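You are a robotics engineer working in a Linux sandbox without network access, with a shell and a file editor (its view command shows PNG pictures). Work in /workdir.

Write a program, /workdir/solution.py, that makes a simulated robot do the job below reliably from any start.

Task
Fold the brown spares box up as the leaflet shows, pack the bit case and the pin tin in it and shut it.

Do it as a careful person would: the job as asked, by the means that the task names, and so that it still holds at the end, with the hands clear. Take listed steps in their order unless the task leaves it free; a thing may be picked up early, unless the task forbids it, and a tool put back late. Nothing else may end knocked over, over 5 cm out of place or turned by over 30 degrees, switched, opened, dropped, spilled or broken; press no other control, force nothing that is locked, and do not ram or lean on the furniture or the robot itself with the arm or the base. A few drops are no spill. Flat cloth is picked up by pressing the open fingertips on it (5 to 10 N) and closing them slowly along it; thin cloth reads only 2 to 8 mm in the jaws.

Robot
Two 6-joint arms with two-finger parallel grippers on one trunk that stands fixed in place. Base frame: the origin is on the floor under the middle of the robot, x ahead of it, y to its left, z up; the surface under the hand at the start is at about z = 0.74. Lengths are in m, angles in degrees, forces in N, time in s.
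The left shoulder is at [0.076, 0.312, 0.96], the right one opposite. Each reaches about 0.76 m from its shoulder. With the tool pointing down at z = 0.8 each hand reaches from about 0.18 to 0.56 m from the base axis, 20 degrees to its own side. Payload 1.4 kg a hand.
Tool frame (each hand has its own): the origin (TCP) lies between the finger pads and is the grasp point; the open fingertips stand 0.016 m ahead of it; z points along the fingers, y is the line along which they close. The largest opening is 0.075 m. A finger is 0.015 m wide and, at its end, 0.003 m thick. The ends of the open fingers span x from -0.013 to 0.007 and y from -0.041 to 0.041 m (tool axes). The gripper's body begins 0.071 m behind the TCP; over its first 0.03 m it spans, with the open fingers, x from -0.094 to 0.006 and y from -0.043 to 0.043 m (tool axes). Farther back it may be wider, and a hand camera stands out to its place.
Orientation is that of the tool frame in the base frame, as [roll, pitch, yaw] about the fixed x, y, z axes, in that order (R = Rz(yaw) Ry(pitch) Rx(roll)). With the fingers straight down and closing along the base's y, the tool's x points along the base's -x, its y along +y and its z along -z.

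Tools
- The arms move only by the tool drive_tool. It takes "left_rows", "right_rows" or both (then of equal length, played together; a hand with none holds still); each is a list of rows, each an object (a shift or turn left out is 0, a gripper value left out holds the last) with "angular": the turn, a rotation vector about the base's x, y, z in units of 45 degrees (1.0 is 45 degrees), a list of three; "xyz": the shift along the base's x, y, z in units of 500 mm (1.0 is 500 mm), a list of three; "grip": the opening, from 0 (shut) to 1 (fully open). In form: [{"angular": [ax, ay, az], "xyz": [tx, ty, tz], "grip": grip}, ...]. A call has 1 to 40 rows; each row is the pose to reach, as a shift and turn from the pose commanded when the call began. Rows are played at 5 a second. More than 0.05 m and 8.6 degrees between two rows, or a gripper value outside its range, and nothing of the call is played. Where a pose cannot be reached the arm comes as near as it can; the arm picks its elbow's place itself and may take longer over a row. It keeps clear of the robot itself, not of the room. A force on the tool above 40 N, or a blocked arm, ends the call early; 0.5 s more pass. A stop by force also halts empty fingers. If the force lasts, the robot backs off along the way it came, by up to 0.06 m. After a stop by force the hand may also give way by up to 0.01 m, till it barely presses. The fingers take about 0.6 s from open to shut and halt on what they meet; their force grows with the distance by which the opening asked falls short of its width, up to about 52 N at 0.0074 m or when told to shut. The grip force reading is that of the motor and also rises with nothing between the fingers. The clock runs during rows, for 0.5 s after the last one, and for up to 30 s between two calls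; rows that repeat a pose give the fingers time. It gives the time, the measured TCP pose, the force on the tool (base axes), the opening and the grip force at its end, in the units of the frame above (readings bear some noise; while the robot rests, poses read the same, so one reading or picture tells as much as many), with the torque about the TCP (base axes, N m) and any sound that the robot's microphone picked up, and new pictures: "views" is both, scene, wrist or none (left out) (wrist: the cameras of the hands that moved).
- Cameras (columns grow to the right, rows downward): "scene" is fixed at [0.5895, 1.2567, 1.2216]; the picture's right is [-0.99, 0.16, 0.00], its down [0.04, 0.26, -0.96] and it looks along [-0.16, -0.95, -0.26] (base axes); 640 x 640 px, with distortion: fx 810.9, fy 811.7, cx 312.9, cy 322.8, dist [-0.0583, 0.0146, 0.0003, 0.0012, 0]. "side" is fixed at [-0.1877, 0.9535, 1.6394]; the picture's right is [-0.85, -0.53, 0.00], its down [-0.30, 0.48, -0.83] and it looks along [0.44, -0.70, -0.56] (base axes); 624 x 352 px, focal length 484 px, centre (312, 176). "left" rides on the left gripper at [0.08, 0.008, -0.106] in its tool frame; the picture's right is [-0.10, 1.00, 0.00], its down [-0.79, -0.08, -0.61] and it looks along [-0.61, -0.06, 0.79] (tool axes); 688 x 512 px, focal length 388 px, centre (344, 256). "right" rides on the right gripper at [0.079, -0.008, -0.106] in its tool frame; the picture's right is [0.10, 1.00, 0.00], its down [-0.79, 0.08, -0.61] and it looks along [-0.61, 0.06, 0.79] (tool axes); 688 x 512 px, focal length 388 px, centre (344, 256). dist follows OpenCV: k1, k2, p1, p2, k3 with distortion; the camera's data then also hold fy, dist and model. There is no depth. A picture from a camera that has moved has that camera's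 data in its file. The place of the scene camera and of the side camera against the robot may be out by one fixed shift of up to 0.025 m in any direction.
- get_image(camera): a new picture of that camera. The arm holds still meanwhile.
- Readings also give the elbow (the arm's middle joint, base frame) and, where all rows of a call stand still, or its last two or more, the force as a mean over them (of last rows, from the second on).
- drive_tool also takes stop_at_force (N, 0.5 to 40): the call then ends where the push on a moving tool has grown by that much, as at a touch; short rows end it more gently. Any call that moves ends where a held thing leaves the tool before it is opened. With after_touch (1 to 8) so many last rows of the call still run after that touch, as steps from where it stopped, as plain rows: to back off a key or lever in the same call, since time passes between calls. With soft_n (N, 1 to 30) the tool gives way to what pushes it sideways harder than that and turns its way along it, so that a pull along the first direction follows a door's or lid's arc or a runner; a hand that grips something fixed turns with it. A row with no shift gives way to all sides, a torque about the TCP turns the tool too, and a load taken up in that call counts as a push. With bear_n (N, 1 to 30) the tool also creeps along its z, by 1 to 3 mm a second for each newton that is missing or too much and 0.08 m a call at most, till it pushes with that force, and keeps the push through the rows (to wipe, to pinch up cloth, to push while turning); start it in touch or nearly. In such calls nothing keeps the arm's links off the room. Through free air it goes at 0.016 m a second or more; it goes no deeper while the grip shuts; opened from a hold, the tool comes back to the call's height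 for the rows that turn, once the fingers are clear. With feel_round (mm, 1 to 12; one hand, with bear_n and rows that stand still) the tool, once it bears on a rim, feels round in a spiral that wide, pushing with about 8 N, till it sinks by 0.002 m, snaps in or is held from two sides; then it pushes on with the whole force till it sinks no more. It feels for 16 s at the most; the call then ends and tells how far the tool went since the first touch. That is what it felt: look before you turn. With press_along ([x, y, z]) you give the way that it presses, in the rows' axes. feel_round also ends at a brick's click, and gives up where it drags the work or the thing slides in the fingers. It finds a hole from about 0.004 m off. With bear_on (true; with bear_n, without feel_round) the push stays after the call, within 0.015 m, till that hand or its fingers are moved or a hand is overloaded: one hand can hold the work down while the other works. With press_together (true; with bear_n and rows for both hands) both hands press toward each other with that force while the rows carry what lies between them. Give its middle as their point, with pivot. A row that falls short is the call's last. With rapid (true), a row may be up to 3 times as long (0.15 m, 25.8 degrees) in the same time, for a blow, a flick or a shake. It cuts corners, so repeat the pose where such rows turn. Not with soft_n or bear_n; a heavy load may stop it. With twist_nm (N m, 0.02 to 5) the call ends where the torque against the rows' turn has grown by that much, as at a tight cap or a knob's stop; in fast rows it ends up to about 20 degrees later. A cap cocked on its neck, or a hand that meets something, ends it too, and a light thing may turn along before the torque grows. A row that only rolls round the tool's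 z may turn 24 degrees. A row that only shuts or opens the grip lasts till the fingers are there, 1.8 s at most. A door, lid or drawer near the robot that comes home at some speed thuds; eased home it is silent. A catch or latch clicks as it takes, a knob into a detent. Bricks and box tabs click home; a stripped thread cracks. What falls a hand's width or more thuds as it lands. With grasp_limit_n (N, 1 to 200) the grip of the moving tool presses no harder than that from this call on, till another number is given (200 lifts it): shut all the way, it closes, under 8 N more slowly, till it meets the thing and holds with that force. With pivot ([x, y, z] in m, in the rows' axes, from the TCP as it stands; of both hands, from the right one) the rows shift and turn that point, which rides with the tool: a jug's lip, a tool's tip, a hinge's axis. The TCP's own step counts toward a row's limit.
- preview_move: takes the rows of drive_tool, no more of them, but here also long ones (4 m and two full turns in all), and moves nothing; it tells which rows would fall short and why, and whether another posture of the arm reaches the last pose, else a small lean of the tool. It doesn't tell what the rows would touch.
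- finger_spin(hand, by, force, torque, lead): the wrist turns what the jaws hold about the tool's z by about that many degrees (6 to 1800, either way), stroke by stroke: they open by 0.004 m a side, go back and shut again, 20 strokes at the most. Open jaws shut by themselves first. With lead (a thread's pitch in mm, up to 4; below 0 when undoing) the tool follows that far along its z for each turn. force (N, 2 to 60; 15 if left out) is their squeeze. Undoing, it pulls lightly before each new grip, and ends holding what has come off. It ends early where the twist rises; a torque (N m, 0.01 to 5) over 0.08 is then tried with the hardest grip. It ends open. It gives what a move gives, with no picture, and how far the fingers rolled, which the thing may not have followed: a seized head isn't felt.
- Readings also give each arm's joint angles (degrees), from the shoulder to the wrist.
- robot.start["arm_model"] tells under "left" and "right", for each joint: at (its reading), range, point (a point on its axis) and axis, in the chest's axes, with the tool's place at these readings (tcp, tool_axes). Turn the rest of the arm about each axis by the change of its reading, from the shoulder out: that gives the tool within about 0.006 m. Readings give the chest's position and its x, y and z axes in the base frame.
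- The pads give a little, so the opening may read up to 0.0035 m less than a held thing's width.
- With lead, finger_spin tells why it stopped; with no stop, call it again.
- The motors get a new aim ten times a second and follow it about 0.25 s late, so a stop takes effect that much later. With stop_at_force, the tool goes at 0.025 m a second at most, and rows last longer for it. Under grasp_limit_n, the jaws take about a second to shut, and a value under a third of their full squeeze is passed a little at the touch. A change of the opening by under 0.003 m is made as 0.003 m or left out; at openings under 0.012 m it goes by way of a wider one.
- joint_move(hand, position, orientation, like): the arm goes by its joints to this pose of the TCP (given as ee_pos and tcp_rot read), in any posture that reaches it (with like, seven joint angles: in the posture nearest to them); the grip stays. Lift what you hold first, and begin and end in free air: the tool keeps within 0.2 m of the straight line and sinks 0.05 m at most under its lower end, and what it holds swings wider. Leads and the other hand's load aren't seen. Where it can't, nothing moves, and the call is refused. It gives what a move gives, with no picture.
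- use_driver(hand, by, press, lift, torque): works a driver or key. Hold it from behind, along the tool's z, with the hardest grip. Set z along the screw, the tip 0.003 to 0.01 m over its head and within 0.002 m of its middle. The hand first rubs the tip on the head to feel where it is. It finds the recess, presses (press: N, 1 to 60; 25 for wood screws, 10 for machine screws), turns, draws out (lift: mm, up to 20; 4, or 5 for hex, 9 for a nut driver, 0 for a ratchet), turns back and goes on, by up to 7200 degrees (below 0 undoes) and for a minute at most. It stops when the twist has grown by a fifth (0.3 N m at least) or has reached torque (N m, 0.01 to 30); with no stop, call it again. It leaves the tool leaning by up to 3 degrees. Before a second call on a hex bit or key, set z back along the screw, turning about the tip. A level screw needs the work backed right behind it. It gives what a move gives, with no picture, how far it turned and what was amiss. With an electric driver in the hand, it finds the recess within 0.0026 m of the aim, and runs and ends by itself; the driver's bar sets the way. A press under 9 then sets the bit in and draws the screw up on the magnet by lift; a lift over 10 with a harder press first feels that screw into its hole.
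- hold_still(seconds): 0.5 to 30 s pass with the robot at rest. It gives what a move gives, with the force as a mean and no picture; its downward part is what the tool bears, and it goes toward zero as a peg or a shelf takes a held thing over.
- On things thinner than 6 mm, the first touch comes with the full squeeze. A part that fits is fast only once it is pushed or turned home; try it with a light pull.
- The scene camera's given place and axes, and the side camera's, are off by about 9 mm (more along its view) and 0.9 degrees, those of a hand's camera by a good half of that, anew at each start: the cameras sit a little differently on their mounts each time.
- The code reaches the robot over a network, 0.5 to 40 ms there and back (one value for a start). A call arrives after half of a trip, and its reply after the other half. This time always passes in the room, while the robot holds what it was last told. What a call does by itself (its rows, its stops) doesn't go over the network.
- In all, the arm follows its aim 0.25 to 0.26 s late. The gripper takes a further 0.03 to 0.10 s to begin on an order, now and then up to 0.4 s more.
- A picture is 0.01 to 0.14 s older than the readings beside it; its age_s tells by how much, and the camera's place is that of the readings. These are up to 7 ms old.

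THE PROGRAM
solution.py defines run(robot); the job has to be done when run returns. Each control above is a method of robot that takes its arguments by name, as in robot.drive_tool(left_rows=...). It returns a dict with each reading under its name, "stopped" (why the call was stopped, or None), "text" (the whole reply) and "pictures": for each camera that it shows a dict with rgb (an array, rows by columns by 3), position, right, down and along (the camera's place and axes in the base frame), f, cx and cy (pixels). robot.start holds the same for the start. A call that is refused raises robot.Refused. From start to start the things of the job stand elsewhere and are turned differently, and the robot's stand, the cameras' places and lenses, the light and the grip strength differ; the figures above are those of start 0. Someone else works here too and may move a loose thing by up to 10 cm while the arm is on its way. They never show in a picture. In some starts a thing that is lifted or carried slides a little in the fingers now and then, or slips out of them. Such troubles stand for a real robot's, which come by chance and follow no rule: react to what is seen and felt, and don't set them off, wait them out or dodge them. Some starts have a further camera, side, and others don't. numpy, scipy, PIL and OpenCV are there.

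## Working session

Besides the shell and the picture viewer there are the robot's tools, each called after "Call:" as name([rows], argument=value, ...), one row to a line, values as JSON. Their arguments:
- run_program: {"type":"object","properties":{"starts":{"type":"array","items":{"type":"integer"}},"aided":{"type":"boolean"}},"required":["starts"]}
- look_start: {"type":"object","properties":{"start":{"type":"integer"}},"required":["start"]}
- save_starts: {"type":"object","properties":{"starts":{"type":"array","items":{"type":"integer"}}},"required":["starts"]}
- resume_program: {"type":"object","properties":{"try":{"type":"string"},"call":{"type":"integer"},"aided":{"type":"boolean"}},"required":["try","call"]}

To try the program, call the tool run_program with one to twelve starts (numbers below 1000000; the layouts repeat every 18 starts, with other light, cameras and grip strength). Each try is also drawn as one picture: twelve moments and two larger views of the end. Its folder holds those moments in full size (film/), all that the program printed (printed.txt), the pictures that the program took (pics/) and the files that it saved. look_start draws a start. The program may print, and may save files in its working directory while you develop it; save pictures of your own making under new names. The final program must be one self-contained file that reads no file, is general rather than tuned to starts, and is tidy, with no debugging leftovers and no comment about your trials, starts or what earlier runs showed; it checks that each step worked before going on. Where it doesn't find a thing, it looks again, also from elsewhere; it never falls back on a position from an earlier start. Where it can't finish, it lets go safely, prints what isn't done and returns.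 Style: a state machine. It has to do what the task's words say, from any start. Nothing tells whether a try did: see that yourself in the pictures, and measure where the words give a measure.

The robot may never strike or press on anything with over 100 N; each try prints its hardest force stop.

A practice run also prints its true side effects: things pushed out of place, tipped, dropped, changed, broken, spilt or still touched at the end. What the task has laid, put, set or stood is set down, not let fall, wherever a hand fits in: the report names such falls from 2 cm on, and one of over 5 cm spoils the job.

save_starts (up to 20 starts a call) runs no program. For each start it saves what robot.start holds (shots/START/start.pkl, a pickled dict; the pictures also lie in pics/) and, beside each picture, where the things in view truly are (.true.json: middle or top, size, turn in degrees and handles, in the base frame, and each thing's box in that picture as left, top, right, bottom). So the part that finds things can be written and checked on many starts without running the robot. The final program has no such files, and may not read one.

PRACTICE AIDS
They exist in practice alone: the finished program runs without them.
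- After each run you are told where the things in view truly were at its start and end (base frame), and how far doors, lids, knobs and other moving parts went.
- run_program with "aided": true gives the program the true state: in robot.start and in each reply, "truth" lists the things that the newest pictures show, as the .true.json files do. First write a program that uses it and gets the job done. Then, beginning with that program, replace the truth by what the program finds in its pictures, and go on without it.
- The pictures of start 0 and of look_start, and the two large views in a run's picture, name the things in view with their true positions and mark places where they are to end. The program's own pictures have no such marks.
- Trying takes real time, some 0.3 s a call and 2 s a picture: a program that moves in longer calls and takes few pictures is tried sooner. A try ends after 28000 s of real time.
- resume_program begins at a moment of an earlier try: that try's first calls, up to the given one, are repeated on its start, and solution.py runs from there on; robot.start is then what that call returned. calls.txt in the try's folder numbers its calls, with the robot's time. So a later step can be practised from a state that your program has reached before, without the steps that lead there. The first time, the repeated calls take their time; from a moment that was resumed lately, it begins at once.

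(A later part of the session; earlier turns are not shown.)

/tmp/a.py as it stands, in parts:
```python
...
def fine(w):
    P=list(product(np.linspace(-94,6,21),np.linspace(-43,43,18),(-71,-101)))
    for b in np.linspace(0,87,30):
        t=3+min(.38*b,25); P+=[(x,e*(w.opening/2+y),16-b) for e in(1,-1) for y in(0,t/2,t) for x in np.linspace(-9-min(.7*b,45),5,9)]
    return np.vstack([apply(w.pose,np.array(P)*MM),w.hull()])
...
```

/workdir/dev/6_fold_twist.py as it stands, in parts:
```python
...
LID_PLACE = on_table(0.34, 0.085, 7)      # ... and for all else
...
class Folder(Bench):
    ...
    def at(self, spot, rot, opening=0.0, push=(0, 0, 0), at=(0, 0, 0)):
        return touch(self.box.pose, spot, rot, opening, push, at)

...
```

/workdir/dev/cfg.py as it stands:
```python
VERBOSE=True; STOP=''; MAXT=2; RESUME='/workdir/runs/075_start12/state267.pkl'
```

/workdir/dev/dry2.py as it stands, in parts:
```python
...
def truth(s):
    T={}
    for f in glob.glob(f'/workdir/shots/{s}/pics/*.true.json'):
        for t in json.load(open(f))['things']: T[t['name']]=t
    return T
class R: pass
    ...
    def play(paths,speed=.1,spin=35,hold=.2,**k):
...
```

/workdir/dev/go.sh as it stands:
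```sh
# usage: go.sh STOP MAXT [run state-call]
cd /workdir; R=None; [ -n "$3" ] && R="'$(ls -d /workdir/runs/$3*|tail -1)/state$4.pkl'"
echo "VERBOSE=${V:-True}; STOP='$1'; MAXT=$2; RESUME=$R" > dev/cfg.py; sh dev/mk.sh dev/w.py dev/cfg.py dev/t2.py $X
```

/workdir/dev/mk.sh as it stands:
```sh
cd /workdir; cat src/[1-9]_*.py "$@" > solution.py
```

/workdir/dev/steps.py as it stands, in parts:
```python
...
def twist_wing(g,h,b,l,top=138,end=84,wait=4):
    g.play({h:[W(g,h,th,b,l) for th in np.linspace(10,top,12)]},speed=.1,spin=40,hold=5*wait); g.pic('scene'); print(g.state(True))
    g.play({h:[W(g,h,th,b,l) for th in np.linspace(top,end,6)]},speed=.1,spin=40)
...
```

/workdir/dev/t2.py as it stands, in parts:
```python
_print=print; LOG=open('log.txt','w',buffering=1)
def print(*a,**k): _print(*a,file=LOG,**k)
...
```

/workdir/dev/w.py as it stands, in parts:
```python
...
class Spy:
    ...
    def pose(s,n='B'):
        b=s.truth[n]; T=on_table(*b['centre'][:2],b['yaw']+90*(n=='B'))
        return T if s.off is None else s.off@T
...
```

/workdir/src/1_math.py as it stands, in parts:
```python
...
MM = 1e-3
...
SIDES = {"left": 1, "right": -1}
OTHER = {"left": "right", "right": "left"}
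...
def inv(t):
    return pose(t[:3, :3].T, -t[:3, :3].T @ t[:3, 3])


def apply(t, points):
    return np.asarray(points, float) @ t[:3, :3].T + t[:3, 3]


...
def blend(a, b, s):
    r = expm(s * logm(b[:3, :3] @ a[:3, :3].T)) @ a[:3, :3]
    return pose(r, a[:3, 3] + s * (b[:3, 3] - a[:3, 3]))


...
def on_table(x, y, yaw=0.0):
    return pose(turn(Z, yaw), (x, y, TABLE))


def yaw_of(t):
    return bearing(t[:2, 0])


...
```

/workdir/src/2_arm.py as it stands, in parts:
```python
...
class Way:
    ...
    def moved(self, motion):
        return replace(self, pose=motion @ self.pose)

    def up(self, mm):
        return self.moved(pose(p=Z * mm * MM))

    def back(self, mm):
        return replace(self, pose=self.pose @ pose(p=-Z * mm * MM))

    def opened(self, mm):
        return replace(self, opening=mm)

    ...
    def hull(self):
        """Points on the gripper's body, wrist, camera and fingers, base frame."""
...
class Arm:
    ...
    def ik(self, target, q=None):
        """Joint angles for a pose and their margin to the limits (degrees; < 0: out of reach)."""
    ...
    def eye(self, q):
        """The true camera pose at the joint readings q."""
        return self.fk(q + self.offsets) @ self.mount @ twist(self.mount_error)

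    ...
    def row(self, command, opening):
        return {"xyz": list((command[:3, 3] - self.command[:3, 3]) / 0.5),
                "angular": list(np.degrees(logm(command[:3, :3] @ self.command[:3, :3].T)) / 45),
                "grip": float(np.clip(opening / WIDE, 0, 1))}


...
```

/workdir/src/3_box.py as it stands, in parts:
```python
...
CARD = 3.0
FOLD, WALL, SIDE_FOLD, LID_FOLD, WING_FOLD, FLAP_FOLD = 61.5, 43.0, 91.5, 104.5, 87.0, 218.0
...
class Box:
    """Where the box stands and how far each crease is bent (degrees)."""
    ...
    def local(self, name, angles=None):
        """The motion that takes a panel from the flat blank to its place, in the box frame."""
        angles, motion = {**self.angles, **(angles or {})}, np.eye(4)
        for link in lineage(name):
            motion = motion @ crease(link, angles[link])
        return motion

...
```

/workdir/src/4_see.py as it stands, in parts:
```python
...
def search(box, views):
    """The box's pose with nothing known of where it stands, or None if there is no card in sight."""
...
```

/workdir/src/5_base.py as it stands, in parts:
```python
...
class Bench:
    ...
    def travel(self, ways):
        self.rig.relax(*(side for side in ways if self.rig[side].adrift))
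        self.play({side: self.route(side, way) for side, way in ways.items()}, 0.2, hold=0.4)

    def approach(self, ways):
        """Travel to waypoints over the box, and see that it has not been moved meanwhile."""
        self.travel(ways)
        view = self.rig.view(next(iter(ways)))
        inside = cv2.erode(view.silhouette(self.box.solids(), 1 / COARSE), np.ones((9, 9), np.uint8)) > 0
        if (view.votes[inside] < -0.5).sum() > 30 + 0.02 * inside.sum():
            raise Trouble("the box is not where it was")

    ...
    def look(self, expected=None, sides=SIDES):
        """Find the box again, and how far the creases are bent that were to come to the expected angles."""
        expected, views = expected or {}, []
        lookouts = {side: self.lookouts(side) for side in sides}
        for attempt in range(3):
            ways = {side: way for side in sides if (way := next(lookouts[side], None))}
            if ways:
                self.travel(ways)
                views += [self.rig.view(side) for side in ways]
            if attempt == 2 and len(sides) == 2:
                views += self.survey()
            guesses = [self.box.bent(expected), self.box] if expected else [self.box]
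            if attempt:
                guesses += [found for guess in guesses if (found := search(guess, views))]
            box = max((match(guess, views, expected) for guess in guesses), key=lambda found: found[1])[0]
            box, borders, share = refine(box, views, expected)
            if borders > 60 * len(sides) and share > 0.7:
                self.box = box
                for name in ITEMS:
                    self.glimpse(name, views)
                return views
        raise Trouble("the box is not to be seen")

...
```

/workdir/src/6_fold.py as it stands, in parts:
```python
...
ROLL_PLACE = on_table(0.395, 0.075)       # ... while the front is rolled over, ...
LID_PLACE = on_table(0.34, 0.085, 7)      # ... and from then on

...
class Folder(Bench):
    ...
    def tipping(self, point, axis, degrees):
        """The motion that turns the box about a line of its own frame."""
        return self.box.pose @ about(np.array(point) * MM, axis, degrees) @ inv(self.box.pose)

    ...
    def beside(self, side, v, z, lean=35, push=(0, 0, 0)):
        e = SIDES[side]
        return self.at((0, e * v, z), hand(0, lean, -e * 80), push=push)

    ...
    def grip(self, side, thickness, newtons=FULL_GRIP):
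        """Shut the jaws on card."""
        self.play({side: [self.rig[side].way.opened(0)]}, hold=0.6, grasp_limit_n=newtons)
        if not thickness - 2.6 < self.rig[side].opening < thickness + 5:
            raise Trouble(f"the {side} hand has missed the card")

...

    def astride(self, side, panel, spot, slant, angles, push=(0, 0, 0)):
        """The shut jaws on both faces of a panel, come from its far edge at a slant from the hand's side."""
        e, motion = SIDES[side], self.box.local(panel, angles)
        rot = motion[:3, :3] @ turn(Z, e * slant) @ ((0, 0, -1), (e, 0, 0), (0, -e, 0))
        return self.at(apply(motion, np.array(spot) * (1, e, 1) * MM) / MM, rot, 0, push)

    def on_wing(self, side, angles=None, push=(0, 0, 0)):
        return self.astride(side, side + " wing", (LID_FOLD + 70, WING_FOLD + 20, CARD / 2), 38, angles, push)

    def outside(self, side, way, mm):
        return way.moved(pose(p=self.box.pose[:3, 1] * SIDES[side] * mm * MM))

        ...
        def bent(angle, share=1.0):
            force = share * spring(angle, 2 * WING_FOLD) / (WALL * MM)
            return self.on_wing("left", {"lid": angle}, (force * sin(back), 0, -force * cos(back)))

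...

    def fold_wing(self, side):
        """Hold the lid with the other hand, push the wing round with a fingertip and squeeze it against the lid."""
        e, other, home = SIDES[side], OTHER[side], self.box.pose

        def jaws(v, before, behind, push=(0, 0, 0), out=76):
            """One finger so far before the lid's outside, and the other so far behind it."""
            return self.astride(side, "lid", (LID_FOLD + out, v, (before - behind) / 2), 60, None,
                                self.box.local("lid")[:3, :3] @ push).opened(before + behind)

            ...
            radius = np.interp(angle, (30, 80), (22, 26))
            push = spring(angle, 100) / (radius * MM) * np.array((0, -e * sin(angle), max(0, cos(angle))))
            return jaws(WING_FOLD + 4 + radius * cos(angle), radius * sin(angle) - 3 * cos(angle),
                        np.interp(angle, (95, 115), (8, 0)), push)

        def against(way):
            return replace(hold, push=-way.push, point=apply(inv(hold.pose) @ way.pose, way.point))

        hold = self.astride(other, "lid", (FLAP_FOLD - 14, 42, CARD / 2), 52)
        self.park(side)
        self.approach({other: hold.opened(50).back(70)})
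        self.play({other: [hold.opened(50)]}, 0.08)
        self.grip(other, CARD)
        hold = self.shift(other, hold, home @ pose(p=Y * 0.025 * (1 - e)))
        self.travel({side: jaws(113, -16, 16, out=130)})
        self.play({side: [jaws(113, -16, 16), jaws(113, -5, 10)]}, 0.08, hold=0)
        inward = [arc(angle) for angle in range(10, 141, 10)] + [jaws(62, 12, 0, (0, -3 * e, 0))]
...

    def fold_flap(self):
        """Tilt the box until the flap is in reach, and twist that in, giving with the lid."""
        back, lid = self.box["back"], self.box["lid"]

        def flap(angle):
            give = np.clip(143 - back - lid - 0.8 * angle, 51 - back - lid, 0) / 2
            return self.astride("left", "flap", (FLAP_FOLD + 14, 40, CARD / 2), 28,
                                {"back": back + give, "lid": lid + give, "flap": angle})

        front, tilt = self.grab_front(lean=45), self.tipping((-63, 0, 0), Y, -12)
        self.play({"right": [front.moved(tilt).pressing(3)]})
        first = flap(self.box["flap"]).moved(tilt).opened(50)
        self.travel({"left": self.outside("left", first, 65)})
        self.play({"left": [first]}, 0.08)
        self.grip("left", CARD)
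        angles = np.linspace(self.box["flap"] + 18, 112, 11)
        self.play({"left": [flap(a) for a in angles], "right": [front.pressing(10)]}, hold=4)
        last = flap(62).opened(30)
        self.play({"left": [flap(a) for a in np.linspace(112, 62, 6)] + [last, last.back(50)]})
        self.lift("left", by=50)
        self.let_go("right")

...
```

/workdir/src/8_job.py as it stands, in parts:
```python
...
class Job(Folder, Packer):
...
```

```bash
cd /workdir; sed -i 's/def astride(self, side, panel, spot, slant, angles, push/def astride(self, side, panel, spot, slant, angles=None, push/' src/6_fold.py; python3 dev/dry2.py v 12 | cut -c1-160 | tail -8
```

```text
12  fold the left wing in  air=20#12 lm=11#6 rm=7#2 vias 0 t432 cpu0.3
12  fold the right wing in  air=13#12 easel=30#6 vias 4 t466 cpu0.4
12  fold the flap in  lm=4#9 z=28#5 vias 0 t498 cpu0.2
12 !! pack the bit case carry right [ 350. -110.] -147 deck=17#3 easel=10#3 vias 0 t513 cpu0.4
12  pack the bit case carry right [344.3  50.3] -173  vias 0 t529 cpu0.3
12  pack the pin tin carry left [335.5 121.7] 7 deck=21#3 vias 4 t550 cpu0.4
12  shut the lid  air=22#1 deck=8#6 gap=30#12 vias 1 t587 cpu0.3
[[204.0, 217.0], [175.0, 224.0], [-101.0, 203.0], [-123.0, 79.0], [-97.0, -133.0], [-10.0, -174.0], [89.0, -151.0], [107.0, -118.0], [204.0, 182.0]]
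```

```bash
cd /workdir; sed -i 's/(FLAP_FOLD - 14, 42, CARD \/ 2), 52)/(FLAP_FOLD - 15, 44, CARD \/ 2), 58)/' src/6_fold.py; python3 dev/dry2.py v 12 | cut -c1-160 | tail -8 | head -2;  V=True sh dev/go.sh '' 1 075 248
```

```text
12 !! fold the left wing in  air=24#12 easel=6#11 lm=11#6 vias 0 t432 cpu0.3
12  fold the right wing in  air=13#12 easel=30#6 vias 4 t467 cpu0.4
```

Call:
resume_program(try="075_start12", call=248, aided=true)

```text
start 12: the program ran to its end; ended at 581 s after 41 calls; force stops 0; side effects: none; picture: runs/083_start12/film.png
truly, at the start (base frame, m): brown spares box middle [0.295, 0.058, 0.741], turned -96.0 degrees; bit case middle [0.466, -0.145, 0.749], turned 157.0 degrees; brown spares box inside top [0.297, 0.058, 0.743], turned -96.0 degrees; pin tin middle [0.35, 0.321, 0.749], turned 86.0 degrees; box leaflet middle [0.427, -0.424, 0.873], turned -83.0 degrees; brown spares box left side middle [0.307, 0.17, 0.741], turned to 0.0 degrees (shut 90.0, open 0.0); brown spares box left back ear middle [0.389, 0.162, 0.741], turned to 0.0 degrees (shut 90.0, open 0.0); brown spares box left front ear middle [0.222, 0.179, 0.741], turned to -0.0 degrees (shut 90.0, open 0.0); brown spares box left lid wing middle [0.469, 0.143, 0.741], turned to 0.0 degrees (shut 90.0, open 0.0); brown spares box back wall middle [0.378, 0.049, 0.741], turned to -0.0 degrees (shut 90.0, open 0.0); brown spares box front wall middle [0.212, 0.066, 0.741], turned to -0.0 degrees (shut 90.0, open 0.0); brown spares box lid middle [0.456, 0.041, 0.741], turned to -0.0 degrees (shut 90.0, open 0.0); brown spares box wall top middle [0.188, 0.069, 0.741], turned to -0.0 degrees (shut 90.0, open 0.0); brown spares box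 inner wall middle [0.163, 0.072, 0.741], turned to 0.0 degrees (shut 90.0, open 0.0); brown spares box lid flap middle [0.529, 0.034, 0.741], turned to 0.0 degrees (shut 90.0, open 0.0); brown spares box right side middle [0.284, -0.055, 0.741], turned to 0.0 degrees (shut 90.0, open 0.0)
truly, at the end (base frame, m): brown spares box middle [0.332, 0.096, 0.741], turned -80.0 degrees; bit case middle [0.466, -0.145, 0.749], turned 157.0 degrees; brown spares box inside top [0.333, 0.096, 0.743], turned -80.0 degrees; pin tin middle [0.341, 0.376, 0.749], turned 15.0 degrees; brown spares box left lid wing middle [0.423, 0.217, 0.826], turned to 3.5 degrees (shut 90.0, open 0.0); brown spares box right side middle [0.348, 0.005, 0.763], turned to 88.5 degrees (shut 90.0, open 0.0); brown spares box right lid wing middle [0.461, 0.015, 0.825], turned to 0.6 degrees (shut 90.0, open 0.0); brown spares box left side middle [0.315, 0.187, 0.763], turned to 88.6 degrees (shut 90.0, open 0.0); brown spares box lid flap middle [0.464, 0.12, 0.893], turned to 0.9 degrees (shut 90.0, open 0.0); brown spares box right front ear middle [0.286, 0.022, 0.764], turned to 89.5 degrees (shut 90.0, open 0.0); brown spares box left back ear middle [0.377, 0.173, 0.763], turned to 89.1 degrees (shut 90.0, open 0.0); brown spares box wall top middle [0.274, 0.085, 0.785], turned to 77.1 degrees (shut 90.0, open 0.0); brown spares box lid middle [0.442, 0.116, 0.823], turned to 31.9 degrees (shut 90.0, open 0.0); brown spares box right back ear middle [0.4, 0.04, 0.764], turned to 91.2 degrees (shut 90.0, open 0.0); brown spares box left front ear middle [0.262, 0.149, 0.764], turned to 89.5 degrees (shut 90.0, open 0.0); brown spares box inner wall middle [0.278, 0.086, 0.765], turned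 to 101.7 degrees (shut 90.0, open 0.0)
truly, parts that move: brown spares box left side turns from 90 (shut) to 0 (open) degrees: 0 at the start, 0 to 92.1 on the way, 88.6 at the end; brown spares box left back ear turns from 90 (shut) to 0 (open) degrees: 0 at the start, -1.3 to 160.1 on the way, 89.1 at the end; brown spares box left front ear turns from 90 (shut) to 0 (open) degrees: -0 at the start, -1.3 to 149.8 on the way, 89.5 at the end; brown spares box left lid wing turns from 90 (shut) to 0 (open) degrees: 0 at the start, 0 to 7.5 on the way, 3.5 at the end; brown spares box back wall turns from 90 (shut) to 0 (open) degrees: -0 at the start, -0.5 to 55.8 on the way, 40 at the end; brown spares box front wall turns from 90 (shut) to 0 (open) degrees: -0 at the start, -0 to 92.2 on the way, 89.5 at the end; brown spares box lid turns from 90 (shut) to 0 (open) degrees: -0 at the start, -0.2 to 67.6 on the way, 31.9 at the end; brown spares box wall top turns from 90 (shut) to 0 (open) degrees: -0 at the start, -0 to 83.6 on the way, 77.1 at the end
calls 289 real 123 troubles 1 == #289 t=580 real=123 bc [ 456.7 -151.8] err[ 2.2 -3.1] -0 pt [345.6 370.2] err[-1.4  1.6] -0
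```

```bash
cd /workdir; cat $(ls -d runs/*|tail -1)/log.txt | cut -c1-170
```

```text
== #248 t=490 real=0 bc [ 457.7 -151.6] err[ 1.3 -3.6] -1 pt [345.6 370.2] err[-1.4  1.6] -0
fold the left wing in
  #250 r [ 134.1 -104.   160.6] F[2 1 0] w49.5/0  box[-1 1 -0]
  #252 r [123.6 -43.8 124.5] F[-5 -1  0] w49.5/0  box[-1 1 -0]
  #253 r [124.2 -43.6 123.1] F[1 1 0] w2.3/53 l=36 box[-2 1 -0] t1
  #254 r [123.9 -43.4 122.7] F[-2  0  1] w2.3/54  box[-2 1 -0] t1
  #255 l [147.5 112.7 148.8] F[-1  0  0] w0.0/42  box[-2 1 -0] t1
  #256 l [125.4 112.   95.6] F[ 1  0 -1] w5.9/0  box[-2 1 -0] t1
  #257 l [123.2  64.  105.4] F[1 4 0] w12.1/0 r [ 97.4  66.5 105.6] F[-3 -4  1] w2.3/54 l=30 box[-18 1 3]
  #258 r [112.4 -39.6 123. ] F[-2  0  1] w2.3/54  box[-20 4 2]
  #259 r [116.7 -39.8 122. ] F[0 1 1] w2.3/54 l=33 box[-14 4 1] t1
  #260 r [ 134.4 -105.3  161.9] F[-5  0 -1] w30.0/0  box[-15 5 1]
   refine 319 1.0
  #263 t=524 saw [313.9  83.9] 7.5 box[-1 -0 -0] back=38/39 lid=35/34 lw=3/2 
== #263 t=524 real=51 bc [ 457.6 -152. ] err[ 1.2 -3.2] -2 pt [345.6 370.2] err[-1.4  1.6] -0
put the box in place
  #265 l [-9.3 92.1 88.8] F[-1 -1  1] w30.0/0  box[-1 -0 -0]
  #267 l [-10.5  92.5  25.4] F[0 0 0] w30.0/0  box[-1 -0 -0]
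  #268 l [-10.9  92.7  25.3] F[ 0 -1  1] w2.0/54  box[-0 2 1]
  #269 l [15.4 92.1 25.5] F[-1  1  2] w2.0/54  box[25 -0 -0]
  #270 l [-10.9  93.4  25.4] F[1 0 0] w30.0/0  box[-1 2 0]
  #271 l [-9.7 93.8 93.9] F[0 0 0] w30.0/0  box[-1 2 0]
   refine 350 1.0
  #274 t=548 saw [339.   88.1] 7.4 box[-1 -1 -0]  
== #274 t=548 real=73 bc [ 458.6 -152.1] err[ 0.3 -3.6] -1 pt [345.6 370.2] err[-1.4  1.6] -0
fold the left wing in
  #278 r [123.7 -43.3 121.6] F[2 0 1] w49.9/0  box[-1 -1 -0]
  #279 r [123.5 -43.5 120.6] F[2 0 0] w2.0/54  box[-2 -1 -0]
  #280 r [124.6 -44.2 121.1] F[ 1 -1  0] w2.0/54  box[-1 -2 -0]
  #281 l [146.6 114.  147.8] F[-2  0  0] w0.0/41  box[-1 -2 -0]
  #282 l [124.9 112.8  95.1] F[1 0 0] w5.9/0  box[-1 -2 -0]
  #283 l [123.9  62.6 104.9] F[1 2 0] w12.1/0 r [ 99.5  66.2 104.8] F[ 0 -3 -1] w2.3/54 bw=41 llw=4 l=28 box[-15 -2 2] t1
  #284 r [116.6 -39.7 122.8] F[-1 -1  0] w2.0/54  box[-13 2 2] t1
  #285 r [119.4 -39.5 120.4] F[2 0 0] w2.0/54 l=32 box[-9 2 1]
  #286 r [ 133.6 -103.3  156.3] F[-3  0 -1] w29.6/0  box[-8 2 1]
   refine 333 0.96
  #289 t=580 saw [328.8  89. ] 8.5 box[2 0 -0] back=37/40 lid=35/32 lw=4/4 
== #289 t=580 real=123 bc [ 456.7 -151.8] err[ 2.2 -3.1] -0 pt [345.6 370.2] err[-1.4  1.6] -0
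```

```bash
cd /workdir; cat > /tmp/b.py <<'E'
__name__='x'; exec(open('/tmp/a.py').read())
T=truth(12); e=T['box leaflet']; E=on_table(*e['centre'][:2],e['yaw']+90)
easel=cKDTree(apply(E,np.array([(-.1+.58*z+d,y,z) for z in np.arange(0,.27,.01) for y in np.arange(-.21,.211,.01) for d in (0,.03,.06)])))
A={**ang,'back':40,'lid':33,'flap':0,'left wing':0,'right wing':0}
def rep(side,ws,other=None):
    q=None;ms=[];es=[];gs=[]
    for w in ws:
        q,m=J.rig[side].ik(w.pose,q); ms.append(m); es.append(easel.query(w.hull())[0].min()*1e3)
        if other: gs.append(cKDTree(fine(other)).query(fine(w))[0].min()*1e3)
    return 'm'+'/'.join('%.0f'%m for m in ms)+(' e%.0f'%min(es) if min(es)<60 else '')+(' g%.0f'%min(gs) if gs else '')
for dx in (0,.014):
 for sl in (52,55,58):
  J.box=Box(pose(p=X*dx)@LID_PLACE).bent(A)
  print(dx,sl,[rep(s,[h.opened(50).back(55),h]) for s in SIDES for h in [J.astride(s,'lid',(FLAP_FOLD-15,44,1.5),sl)]])
for side in SIDES:
 for sh in ((0,20) if side=='left' else (0,25,45)):
  for tl in (92,100):
    J.box=Box(LID_PLACE@pose(p=Y*sh*MM)).bent(A); J.box=J.box.at(J.tipping((-63,0,0),Y,73-tl)@J.box.pose)
    h=J.astride(OTHER[side],'lid',(FLAP_FOLD-15,44,1.5),55)
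    ws=[J.outside(side,J.on_wing(side).opened(50),28)]+[J.on_wing(side,{side+' wing':a}) for a in (0,45,90,120,138,146)]
    print(side,sh,tl,'hold',rep(OTHER[side],[h]),'twist',rep(side,ws,h),'back',rep(side,[J.on_wing(side,{side+' wing':80}).opened(25).back(b) for b in (0,45)],h),
      'wedge',rep(side,[J.astride(side,'lid',(LID_FOLD+76,v,8),60).opened(35) for v in (112,62)],h))
E
python3 /tmp/b.py
```

```text
0 52 ['m14/30', 'm-90/22 e32']
0 55 ['m15/31', 'm11/28 e20']
0 58 ['m16/28', 'm18/30 e14']
0.014 52 ['m11/27', 'm-90/-90 e38']
0.014 55 ['m12/29', 'm-90/21 e27']
0.014 58 ['m13/28', 'm8/28 e21']
left 0 92 hold m40 twist m36/42/40/42/49/27/17 g17 back m39/41 g103 wedge m28/29 g101
left 0 100 hold m45 twist m37/43/31/34/44/20/9 g17 back m31/33 g103 wedge m28/31 g101
left 20 92 hold m42 twist m31/37/39/40/52/30/20 g17 back m37/39 g103 wedge m20/29 g101
left 20 100 hold m47 twist m32/39/30/31/45/23/13 g17 back m29/30 g103 wedge m19/30 g101
right 0 92 hold m36 twist m42/43/65/63/36/11/-1 e14 g17 back m68/63 g103 wedge m31/35 e2 g101
right 0 100 hold m39 twist m52/54/54/56/42/17/7 e12 g17 back m57/56 g103 wedge m34/38 e19 g101
right 25 92 hold m34 twist m43/44/68/61/31/4/-90 e36 g17 back m68/61 g103 wedge m33/36 e6 g101
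right 25 100 hold m36 twist m54/55/57/54/37/12/-0 e36 g17 back m60/58 g103 wedge m36/41 e26 g101
right 45 92 hold m34 twist m44/45/72/59/26/-8/-90 e56 g17 back m66/59 g103 wedge m34/38 e26 g101
right 45 100 hold m35 twist m55/56/61/53/33/6/-9 e56 g17 back m59/57 g103 wedge m38/42 e39 g101
```

```bash
cd /workdir; python3 - <<'E'
p='src/6_fold.py'; s=open(p).read()
a=s.index('    def fold_wing(self'); b=s.index('    def fold_flap')
s=s[:a]+'''    def twist_wing(self, side):
        def wing(angle):
            return self.on_wing(side, {side + " wing": angle})

        first = self.on_wing(side).opened(50)
        self.travel({side: first.back(40)})
        self.play({side: [first]}, 0.08)
        self.grip(side, CARD)
        self.play({side: [wing(a) for a in np.linspace(self.box[side + " wing"], 138, 13)]}, hold=3)
        self.play({side: [wing(a) for a in np.linspace(138, 80, 6)] + [wing(80).opened(25)]
                   + [wing(a).opened(35).back(50) for a in (80, 60, 40, 20)]})

    def squeeze_wing(self, side):
        """Push a standing wing inward with a fingertip, and squeeze it against the lid."""
        def jaws(v, before, behind, push=(0, 0), out=76):
            push = self.box.local("lid")[:3, :3] @ (0, -SIDES[side] * push[0], push[1])
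            return self.astride(side, "lid", (LID_FOLD + out, v, (before - behind) / 2), 60, None,
                                push).opened(before + behind)

        hold = self.rig[OTHER[side]].way
        inward = [jaws(97, 27, 9), jaws(90, 29, 9, (1.2, 0.3)), jaws(82, 27, 4, (2.5, 0)), jaws(72, 23, 0, (3.5, 0)),
                  jaws(62, 13, 0, (3, 0))]
        against = [replace(hold, push=-way.push, point=apply(inv(hold.pose) @ way.pose, way.point)) for way in inward]
        self.play({side: [jaws(112, 27, 9)]})
        self.play({side: inward, OTHER[side]: against}, 0.04, hold=3)
        self.play({side: [jaws(62, 25, 0), jaws(62, 42, 0), jaws(62, 50, 7), jaws(112, 50, 7, out=140)],
                   OTHER[side]: [hold]}, 0.08)

    def fold_wing(self, side):
        """Clamp the lid with the other hand and tilt the box by it into reach. A twist sets the wing
        nearly square, and a squeeze so square that it will pass inside the side."""
        other, level = OTHER[side], self.box
        tilt = pose(p=Y * 0.025) @ self.tipping((-63, 0, 0), Y, level["back"] + level["lid"] - 100)
        hold = self.astride(other, "lid", (FLAP_FOLD - 15, 44, CARD / 2), 58)
        self.approach({other: hold.opened(50).back(55), side: self.beside(side, 130, 190, 15)})
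        self.play({other: [hold.opened(50)]}, 0.08)
        self.grip(other, CARD)
        self.play({other: [hold.moved(blend(np.eye(4), tilt, s)) for s in (0.5, 1)]}, 0.08, 25)
        self.box = level.at(tilt @ level.pose)
        self.twist_wing(side)
        self.squeeze_wing(side)
        self.play({other: [hold.moved(blend(tilt, np.eye(4), s)) for s in (0.5, 1)]}, 0.08, 25)
        self.box = level.bent({side + " wing": 89})
        self.play({other: [hold.opened(30), hold.opened(30).back(55)]})

'''+s[b:]
open(p,'w').write(s)
p='src/5_base.py'; s=open(p).read()
s=s.replace('''        expected, views = expected or {}, []
''','''        expected, views = expected or {}, []
        self.box = self.box.at(on_table(*self.box.pose[:2, 3], yaw_of(self.box.pose)))
''')
open(p,'w').write(s)
E
python3 dev/dry2.py v 12 | cut -c1-160 | tail -8 | head -2;  V=True sh dev/go.sh '' 1 075 248
```

```text
12 !! fold the left wing in  air=9#5 easel=12#1 vias 0 t447 cpu0.3
12  fold the right wing in  air=12#15 easel=22#10 vias 0 t492 cpu0.3
```

Call:
resume_program(try="075_start12", call=248, aided=true)

```text
start 12: the program ran to its end; ended at 521 s after 15 calls; force stops 0; side effects: none; picture: runs/084_start12/film.png
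truly, at the start (base frame, m): brown spares box middle [0.295, 0.058, 0.741], turned -96.0 degrees; bit case middle [0.466, -0.145, 0.749], turned 157.0 degrees; brown spares box inside top [0.297, 0.058, 0.743], turned -96.0 degrees; pin tin middle [0.35, 0.321, 0.749], turned 86.0 degrees; box leaflet middle [0.427, -0.424, 0.873], turned -83.0 degrees; brown spares box left side middle [0.307, 0.17, 0.741], turned to 0.0 degrees (shut 90.0, open 0.0); brown spares box left back ear middle [0.389, 0.162, 0.741], turned to 0.0 degrees (shut 90.0, open 0.0); brown spares box left front ear middle [0.222, 0.179, 0.741], turned to -0.0 degrees (shut 90.0, open 0.0); brown spares box left lid wing middle [0.469, 0.143, 0.741], turned to 0.0 degrees (shut 90.0, open 0.0); brown spares box back wall middle [0.378, 0.049, 0.741], turned to -0.0 degrees (shut 90.0, open 0.0); brown spares box front wall middle [0.212, 0.066, 0.741], turned to -0.0 degrees (shut 90.0, open 0.0); brown spares box lid middle [0.456, 0.041, 0.741], turned to -0.0 degrees (shut 90.0, open 0.0); brown spares box wall top middle [0.188, 0.069, 0.741], turned to -0.0 degrees (shut 90.0, open 0.0); brown spares box inner wall middle [0.163, 0.072, 0.741], turned to 0.0 degrees (shut 90.0, open 0.0); brown spares box lid flap middle [0.529, 0.034, 0.741], turned to 0.0 degrees (shut 90.0, open 0.0); brown spares box right side middle [0.284, -0.055, 0.741], turned to 0.0 degrees (shut 90.0, open 0.0)
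truly, at the end (base frame, m): brown spares box middle [0.299, 0.101, 0.741], turned -93.0 degrees; bit case middle [0.466, -0.145, 0.749], turned 157.0 degrees; brown spares box inside top [0.3, 0.101, 0.743], turned -93.0 degrees; pin tin middle [0.341, 0.376, 0.749], turned 15.0 degrees; brown spares box lid flap middle [0.407, 0.095, 0.902], turned to -0.7 degrees (shut 90.0, open 0.0); brown spares box left lid wing middle [0.389, 0.19, 0.834], turned to 64.1 degrees (shut 90.0, open 0.0); brown spares box right lid wing middle [0.391, -0.007, 0.832], turned to 0.6 degrees (shut 90.0, open 0.0); brown spares box lid middle [0.397, 0.096, 0.829], turned to 35.5 degrees (shut 90.0, open 0.0); brown spares box left side middle [0.304, 0.193, 0.763], turned to 88.6 degrees (shut 90.0, open 0.0); brown spares box left back ear middle [0.361, 0.166, 0.763], turned to 90.0 degrees (shut 90.0, open 0.0); brown spares box wall top middle [0.24, 0.105, 0.785], turned to 77.1 degrees (shut 90.0, open 0.0); brown spares box right back ear middle [0.352, 0.031, 0.763], turned to 91.2 degrees (shut 90.0, open 0.0); brown spares box inner wall middle [0.244, 0.105, 0.765], turned to 101.7 degrees (shut 90.0, open 0.0); brown spares box back wall middle [0.375, 0.097, 0.757], turned to 46.9 degrees (shut 90.0, open 0.0); brown spares box front wall middle [0.237, 0.105, 0.763], turned to 89.5 degrees (shut 90.0, open 0.0); brown spares box right side middle [0.293, 0.009, 0.763], turned to 88.6 degrees (shut 90.0, open 0.0)
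truly, parts that move: brown spares box left side turns from 90 (shut) to 0 (open) degrees: 0 at the start, 0 to 88.6 on the way, 88.6 at the end; brown spares box left back ear turns from 90 (shut) to 0 (open) degrees: 0 at the start, 0 to 90 on the way, 90 at the end; brown spares box left front ear turns from 90 (shut) to 0 (open) degrees: -0 at the start, -0 to -0 on the way, -0 at the end; brown spares box left lid wing turns from 90 (shut) to 0 (open) degrees: 0 at the start, -0.2 to 123.8 on the way, 64.1 at the end; brown spares box back wall turns from 90 (shut) to 0 (open) degrees: -0 at the start, -0 to 50.6 on the way, 46.9 at the end; brown spares box front wall turns from 90 (shut) to 0 (open) degrees: -0 at the start, -0 to 89.5 on the way, 89.5 at the end; brown spares box lid turns from 90 (shut) to 0 (open) degrees: -0 at the start, -0 to 35.5 on the way, 35.5 at the end; brown spares box wall top turns from 90 (shut) to 0 (open) degrees: -0 at the start, -0 to 77.1 on the way, 77.1 at the end
calls 263 real 62 troubles 1   #263 bw=47 box[-35 -6 -12]
```

```bash
cd /workdir; cat $(ls -d runs/*|tail -1)/log.txt | cut -c1-170
```

```text
== #248 t=490 real=0 bc [ 457.7 -151.6] err[ 1.3 -3.6] -1 pt [345.6 370.2] err[-1.4  1.6] -0
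fold the left wing in
  #249 r [133.8 -91.6 152.7] F[-2  0  0] w49.9/0  box[-1 1 -0]
  #251 r [124.2 -43.8 123.4] F[1 1 0] w49.9/0  box[-1 1 -0]
  #252 r [124.4 -44.3 123.2] F[-1  0  1] w2.3/54  box[-1 1 -0]
  #253 bw=44 l=30 box[-7 25 -0] t25
  #254 l [123.3 133.5 125. ] F[0 0 1] w49.9/0  box[-15 0 -0] t25
  #255 l [115.5 107.8  95.4] F[0 0 0] w49.9/0  box[-15 0 -0] t25
  #256 l [113.7 107.8  94.1] F[1 0 0] w2.0/54 llw=-0 box[-14 0 -0] t25
  #257 >> None ['left hand out of reach, approached as far as the arm can: row 24 (row 24: the arm would meet the other arm; short by 0.005 m and 7.0 degrees)']
  #257 l [97.4 75.2 99.8] F[-2  2  1] w2.0/54 llw=124 lf=-4 box[-14 -1 -0] t24
  trouble: the left hand fell short
  #259 l [95.4 77.4 99.6] F[-1  1  1] w18.3/1 llw=100 lf=-2 box[-13 -2 -1] t24
  #260 llw=64 box[-14 -2 -0] t24
  #262 r [122.9 -47.2 118.9] F[ 0 -1  0] w18.3/0 bw=51 l=35 box[-23 -7 -9] t7
  #263 bw=47 box[-35 -6 -12]
```

```bash
cd /workdir; cat dev/prev.py; ls runs/075_start12/state*
```

```text
KEYS=[('put the box in place', 'right', 2, 19, [[-0.9967239653061117, -0.0013167755148853816, 0.0808678124268487, 0.31100598074508023], [0.008359859042946307, 0.9928345207052903, 0.1192045605364087, -0.03934468497510026], [-0.08044532143787268, 0.1194900857734216, -0.9895709523124743, 0.7706722445941239], [0.0, 0.0, 0.0, 1.0]]), ('fold the left ears in', 'left', 12, 2, [[0.46073220301500073, 0.8624627131200168, 0.20948485764513794, 0.28707502779616023], [0.8207024733361434, -0.32414061336939265, -0.4705106938470696, 0.15436921268201742], [-0.3378953793186304, 0.38870416931411156, -0.8571673007021123, 0.7731847842735862], [0.0, 0.0, 0.0, 1.0]]), ('fold the right ears in', 'right', 12, 2, [[0.46073220301500073, -0.8624627131200168, 0.20948485764513794, 0.28707502779616023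], [-0.8207024733361434, -0.32414061336939265, 0.4705106938470696, -0.00436921268201744], [-0.3378953793186304, -0.38870416931411156, -0.8571673007021123, 0.7731847842735862], [0.0, 0.0, 0.0, 1.0]]), ('fold the front up', 'left', 2, 8, [[-0.9702957262759963, -4.271753379087503e-17, -0.24192189559966765, 0.2684301588770427], [0.20951050732099907, 0.5000000000000001, -0.8403007481384848, 0.18411383298485776], [0.12096094779983384, -0.8660254037844385, -0.48514786313799824, 0.7959802403477241], [0.0, 0.0, 0.0, 1.0]]), ('roll the front over un', 'left', 7, -6, [[0.12195997726590088, 0.945518575599317, 0.3018615363737819, 0.24902571444196964], [0.9271838545667876, -2.6407832602379397e-17, -0.3746065934159121, 0.11606652164008781], [-0.3541974926167256, 0.3255681544571567, -0.876669557488673, 0.7918453586782592], [0.0, 0.0, 0.0, 1.0]]), ('crease the lid', 'right', 4, -5, [[0.34042655655555554, -0.8995523062257899, 0.27370679194274694, 0.26902526479484473], [-0.7835046078994993, -0.1104511349291287, 0.6114908635401836, 0.01562708004346987], [-0.5198367907256845, -0.42261826174069944, -0.7424038765061041, 0.7745764811617071], [0.0, 0.0, 0.0, 1.0]]), ('pack the bit case', 'right', 3, 4, [[-0.8431081589162103, -0.10777849138912061, 0.5268324488514385, 0.33988446450054455], [-0.09140134442915547, 0.9941749326923734, 0.0571138988570876, -0.11109662507057143], [-0.5299192642332049, 3.2808647139536934e-18, -0.848048096156426, 0.7725089310100364], [0.0, 0.0, 0.0, 1.0]]), ('pack the pin tin', 'left', 3, 17, [[-0.9566659356981763, -0.13813466796912, 0.25633786489669064, 0.3234492791982228], [-0.13342784329723825, 0.990413455838046, 0.03575188285932138, 0.25778764963711553], [-0.25881904510252074, -3.2353534841984275e-18, -0.9659258262890683, 0.7742489084461377], [0.0, 0.0, 0.0, 1.0]]), ('shut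 the lid', 'left', 6, 3, [[-0.5419522409880564, 0.8210374104808013, 0.1794027287390133, 0.2726320306573603], [0.5260179097310174, 0.4978779121808209, -0.6895090595522861, 0.21131115079883395], [-0.6554333887819838, -0.2793119316345922, -0.701706432716929, 0.8475659943415577], [0.0, 0.0, 0.0, 1.0]]), ('shut the lid', 'right', 8, 6, [[0.43075925287649314, -0.7497217349349843, 0.5023582250022014, 0.290384134949149], [-0.819638517690485, -0.09205425402335579, 0.5654367468022818, 0.06729676197287278], [-0.37767600715352556, -0.6553192614918933, -0.654154033189653, 0.8100596475854476], [0.0, 0.0, 0.0, 1.0]])]
def run(robot):
    J=Job(robot)
    for n,h,i,d,T in KEYS:
        T=np.array(T); A=J.rig[h]; sh=list(range(12,-45,-3))
        W=[pose(hand(0,20),(.35,SIDES[h]*.3,1.0)),pose(p=(.04,0,.08))@T,pose(p=(.03,0,0))@T]+[pose(p=(x*MM,0,0))@T for x in sh]
        rows=[A.row(w,30) for w in W]
        t=robot.preview_move(**{h+'_rows':rows})['text']
        m=re.search(r'rows? (\d+)',t)
        print(n,h,i,'deck',d,'first short at',sh[int(m.group(1))-4] if m and int(m.group(1))>3 else None,t[:130].replace('\n',' '))
runs/075_start12/state126.pkl
runs/075_start12/state145.pkl
runs/075_start12/state164.pkl
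runs/075_start12/state182.pkl
runs/075_start12/state206.pkl
runs/075_start12/state216.pkl
runs/075_start12/state231.pkl
runs/075_start12/state248.pkl
runs/075_start12/state267.pkl
runs/075_start12/state284.pkl
```

```bash
cd /workdir; cat > dev/x.py <<'E'
def run(robot):
    J=Job(robot)
    A={'front':90,'top':80,'inner':100,'back':40,'lid':33}
    angs=list(range(100,153,4))
    for side in SIDES:
      o=OTHER[side]
      for (s,v,sl,ts) in ((98.5,44,58,38),(98.5,60,58,38),(98.5,60,70,38),(104,66,70,38),(104,66,80,38),(70,72,60,38),(98.5,60,70,32),(98.5,44,58,30),(98.5,44,45,38)):
        J.box=Box(pose(p=Y*.025)@LID_PLACE).bent(A); J.box=J.box.at(J.tipping((-63,0,0),Y,-27)@J.box.pose)
        h=J.astride(o,'lid',(LID_FOLD+s,v,1.5),sl)
        wing=lambda a:J.astride(side,side+' wing',(LID_FOLD+70,WING_FOLD+20,1.5),ts,{side+' wing':a})
        W=[wing(0).up(40),wing(0),wing(50)]+[wing(a) for a in angs]
        rows={side+'_rows':[J.rig[side].row(w.pose,3) for w in W],o+'_rows':[J.rig[o].row(w.pose,3) for w in [h.up(40)]+[h]*(len(W)-1)]}
        t=robot.preview_move(**rows)['text']
        m=re.search(r'rows? (\d+)',t)
        _print(side,(s,v,sl,ts),angs[int(m.group(1))-4] if m and int(m.group(1))>3 else None,t[:150].replace('\n',' '))
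E
X=dev/x.py V=True sh dev/go.sh '' 1
```

```text
(no output)
```

Call:
run_program(starts=[12], aided=true)

```text
start 12: the program ran to its end; ended at 1 s after 18 calls; force stops 0; side effects: none; picture: runs/085_start12/film.png
truly, at the start (base frame, m): brown spares box middle [0.295, 0.058, 0.741], turned -96.0 degrees; bit case middle [0.466, -0.145, 0.749], turned 157.0 degrees; brown spares box inside top [0.297, 0.058, 0.743], turned -96.0 degrees; pin tin middle [0.35, 0.321, 0.749], turned 86.0 degrees; box leaflet middle [0.427, -0.424, 0.873], turned -83.0 degrees; brown spares box left side middle [0.307, 0.17, 0.741], turned to 0.0 degrees (shut 90.0, open 0.0); brown spares box left back ear middle [0.389, 0.162, 0.741], turned to 0.0 degrees (shut 90.0, open 0.0); brown spares box left front ear middle [0.222, 0.179, 0.741], turned to -0.0 degrees (shut 90.0, open 0.0); brown spares box left lid wing middle [0.469, 0.143, 0.741], turned to 0.0 degrees (shut 90.0, open 0.0); brown spares box back wall middle [0.378, 0.049, 0.741], turned to -0.0 degrees (shut 90.0, open 0.0); brown spares box front wall middle [0.212, 0.066, 0.741], turned to -0.0 degrees (shut 90.0, open 0.0); brown spares box lid middle [0.456, 0.041, 0.741], turned to -0.0 degrees (shut 90.0, open 0.0); brown spares box wall top middle [0.188, 0.069, 0.741], turned to -0.0 degrees (shut 90.0, open 0.0); brown spares box inner wall middle [0.163, 0.072, 0.741], turned to 0.0 degrees (shut 90.0, open 0.0); brown spares box lid flap middle [0.529, 0.034, 0.741], turned to 0.0 degrees (shut 90.0, open 0.0); brown spares box right side middle [0.284, -0.055, 0.741], turned to 0.0 degrees (shut 90.0, open 0.0)
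truly, at the end (base frame, m): brown spares box middle [0.295, 0.058, 0.741], turned -96.0 degrees; bit case middle [0.466, -0.145, 0.749], turned 157.0 degrees; brown spares box inside top [0.297, 0.058, 0.743], turned -96.0 degrees; pin tin middle [0.35, 0.321, 0.749], turned 86.0 degrees; box leaflet middle [0.427, -0.424, 0.873], turned -83.0 degrees; brown spares box left side middle [0.307, 0.17, 0.741], turned to 0.0 degrees (shut 90.0, open 0.0); brown spares box left back ear middle [0.389, 0.162, 0.741], turned to 0.0 degrees (shut 90.0, open 0.0); brown spares box left front ear middle [0.222, 0.179, 0.741], turned to -0.0 degrees (shut 90.0, open 0.0); brown spares box left lid wing middle [0.469, 0.143, 0.741], turned to 0.0 degrees (shut 90.0, open 0.0); brown spares box back wall middle [0.378, 0.049, 0.741], turned to -0.0 degrees (shut 90.0, open 0.0); brown spares box front wall middle [0.212, 0.066, 0.741], turned to -0.0 degrees (shut 90.0, open 0.0); brown spares box lid middle [0.456, 0.041, 0.741], turned to -0.0 degrees (shut 90.0, open 0.0); brown spares box wall top middle [0.188, 0.069, 0.741], turned to -0.0 degrees (shut 90.0, open 0.0); brown spares box inner wall middle [0.163, 0.072, 0.741], turned to 0.0 degrees (shut 90.0, open 0.0); brown spares box lid flap middle [0.529, 0.034, 0.741], turned to 0.0 degrees (shut 90.0, open 0.0); brown spares box right side middle [0.284, -0.055, 0.741], turned to 0.0 degrees (shut 90.0, open 0.0)
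truly, parts that move: brown spares box left side turns from 90 (shut) to 0 (open) degrees: 0 at the start, 0 to 0 on the way, 0 at the end; brown spares box left back ear turns from 90 (shut) to 0 (open) degrees: 0 at the start, 0 to 0 on the way, 0 at the end; brown spares box left front ear turns from 90 (shut) to 0 (open) degrees: -0 at the start, -0 to -0 on the way, -0 at the end; brown spares box left lid wing turns from 90 (shut) to 0 (open) degrees: 0 at the start, 0 to 0 on the way, 0 at the end; brown spares box back wall turns from 90 (shut) to 0 (open) degrees: -0 at the start, -0 to -0 on the way, -0 at the end; brown spares box front wall turns from 90 (shut) to 0 (open) degrees: -0 at the start, -0 to -0 on the way, -0 at the end; brown spares box lid turns from 90 (shut) to 0 (open) degrees: -0 at the start, -0 to -0 on the way, -0 at the end; brown spares box wall top turns from 90 (shut) to 0 (open) degrees: -0 at the start, -0 to -0 on the way, -0 at the end
left (98.5, 44, 58, 38) 136 left hand would fall short: row 13, 14, 15, 16, 17 (row 13: the arm would meet the other arm; short by 0.001 m and 3.0 degrees; another posture of the
left (98.5, 60, 58, 38) 148 left hand would fall short: row 16, 17 (row 16: the arm would meet the other arm; short by 0.003 m and 5.0 degrees; another posture of the arm reaches
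left (98.5, 60, 70, 38) None every row is in reach
left (104, 66, 70, 38) None every row is in reach
left (104, 66, 80, 38) None every row is in reach
left (70, 72, 60, 38) None every row is in reach
left (98.5, 60, 70, 32) None every row is in reach
left (98.5, 44, 58, 30) None every row is in reach
left (98.5, 44, 45, 38) 128 left hand would fall short: row 11, 12, 13, 14, 15, 16, 17 (row 11: the arm would meet the other arm; short by 0.002 m and 5.0 degrees; another postur
right (98.5, 44, 58, 38) 132 right hand would fall short: row 12, 13, 14, 15, 16, 17 (row 12: the arm would meet the other arm; short by 0.003 m and 5.0 degrees; no clear posture 
right (98.5, 60, 58, 38) 144 right hand would fall short: row 15, 16, 17 (row 15: the arm would meet the other arm; short by 0.004 m and 6.0 degrees; no clear posture reaches the 
right (98.5, 60, 70, 38) 152 right hand would fall short: row 17 (row 17: joint 4 at its end (1 is at the shoulder); short by 0.005 m and 5.0 degrees; no clear posture reaches the
right (104, 66, 70, 38) 152 right hand would fall short: row 17 (row 17: joint 4 at its end (1 is at the shoulder); short by 0.005 m and 5.0 degrees; no clear posture reaches the
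right (104, 66, 80, 38) 152 right hand would fall short: row 17 (row 17: joint 4 at its end (1 is at the shoulder); short by 0.005 m and 5.0 degrees; no clear posture reaches the
right (70, 72, 60, 38) 152 right hand would fall short: row 17 (row 17: joint 4 at its end (1 is at the shoulder); short by 0.005 m and 5.0 degrees; no clear posture reaches the
right (98.5, 60, 70, 32) None every row is in reach
right (98.5, 44, 58, 30) None every row is in reach
right (98.5, 44, 45, 38) 120 right hand would fall short: row 9, 10, 11, 12, 13, 14, 15, 16, 17 (row 9: the arm would meet the other arm; short by 0.002 m and 3.0 degrees; no clea
```

```bash
cd /workdir; cat $(ls -d runs/*|tail -1)/printed.txt | cut -c1-190
```

```text
left (98.5, 44, 58, 38) 136 left hand would fall short: row 13, 14, 15, 16, 17 (row 13: the arm would meet the other arm; short by 0.001 m and 3.0 degrees; another posture of the
left (98.5, 60, 58, 38) 148 left hand would fall short: row 16, 17 (row 16: the arm would meet the other arm; short by 0.003 m and 5.0 degrees; another posture of the arm reaches
left (98.5, 60, 70, 38) None every row is in reach
left (104, 66, 70, 38) None every row is in reach
left (104, 66, 80, 38) None every row is in reach
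left (70, 72, 60, 38) None every row is in reach
left (98.5, 60, 70, 32) None every row is in reach
left (98.5, 44, 58, 30) None every row is in reach
left (98.5, 44, 45, 38) 128 left hand would fall short: row 11, 12, 13, 14, 15, 16, 17 (row 11: the arm would meet the other arm; short by 0.002 m and 5.0 degrees; another postur
right (98.5, 44, 58, 38) 132 right hand would fall short: row 12, 13, 14, 15, 16, 17 (row 12: the arm would meet the other arm; short by 0.003 m and 5.0 degrees; no clear posture 
right (98.5, 60, 58, 38) 144 right hand would fall short: row 15, 16, 17 (row 15: the arm would meet the other arm; short by 0.004 m and 6.0 degrees; no clear posture reaches the 
right (98.5, 60, 70, 38) 152 right hand would fall short: row 17 (row 17: joint 4 at its end (1 is at the shoulder); short by 0.005 m and 5.0 degrees; no clear posture reaches the
right (104, 66, 70, 38) 152 right hand would fall short: row 17 (row 17: joint 4 at its end (1 is at the shoulder); short by 0.005 m and 5.0 degrees; no clear posture reaches the
right (104, 66, 80, 38) 152 right hand would fall short: row 17 (row 17: joint 4 at its end (1 is at the shoulder); short by 0.005 m and 5.0 degrees; no clear posture reaches the
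right (70, 72, 60, 38) 152 right hand would fall short: row 17 (row 17: joint 4 at its end (1 is at the shoulder); short by 0.005 m and 5.0 degrees; no clear posture reaches the
right (98.5, 60, 70, 32) None every row is in reach
right (98.5, 44, 58, 30) None every row is in reach
right (98.5, 44, 45, 38) 120 right hand would fall short: row 9, 10, 11, 12, 13, 14, 15, 16, 17 (row 9: the arm would meet the other arm; short by 0.002 m and 3.0 degrees; no clea
```

```bash
cd /workdir; python3 - <<'E'
p='src/6_fold.py'; s=open(p).read()
s=s.replace("LID_PLACE = on_table(0.34, 0.085, 7)      #","LID_PLACE = on_table(0.34, 0.105, 7)      #")
s=s.replace('tilt = pose(p=Y * 0.025) @ self.tipping((-63, 0, 0), Y, level','tilt = self.tipping((-63, 0, 0), Y, level')
s=s.replace('(FLAP_FOLD - 15, 44, CARD / 2), 58)','(FLAP_FOLD - 12, 56, CARD / 2), 64)')
s=s.replace('hold.opened(50).back(55)','hold.opened(50).back(44)').replace('hold.opened(30).back(55)','hold.opened(30).back(44)')
s=s.replace('(LID_FOLD + 70, WING_FOLD + 20, CARD / 2), 38','(LID_FOLD + 75, WING_FOLD + 21, CARD / 2), 38')
open(p,'w').write(s)
E
python3 dev/dry2.py v 12 | cut -c1-160 | tail -11;  V=True sh dev/go.sh '' 1 075 248
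```

```text
12  put the box in place   vias 4 t341 cpu0.3
12  fold the back up   vias 0 t373 cpu0.3
12  crease the lid  air=24#15 deck=12#5 lm=10#6 vias 0 t402 cpu0.2
12  fold the left wing in  air=10#15 easel=18#1 vias 0 t447 cpu0.3
12  fold the right wing in  air=13#15 easel=21#10 vias 0 t491 cpu0.3
12  fold the flap in  lm=2#9 z=28#5 vias 0 t523 cpu0.2
12 !! pack the bit case carry right [ 350. -110.] -147 deck=17#3 easel=10#3 vias 0 t538 cpu0.3
12  pack the bit case carry right [344.3  70.3] -173  vias 0 t554 cpu0.3
12  pack the pin tin carry left [335.5 141.7] 7 deck=19#3 vias 4 t574 cpu0.4
12  shut the lid  air=22#1 deck=8#6 gap=30#12 rm=7#1 vias 1 t611 cpu0.4
[[204.0, 217.0], [175.0, 224.0], [-101.0, 203.0], [-123.0, 79.0], [-97.0, -133.0], [-10.0, -174.0], [89.0, -151.0], [107.0, -118.0], [204.0, 182.0]]
```

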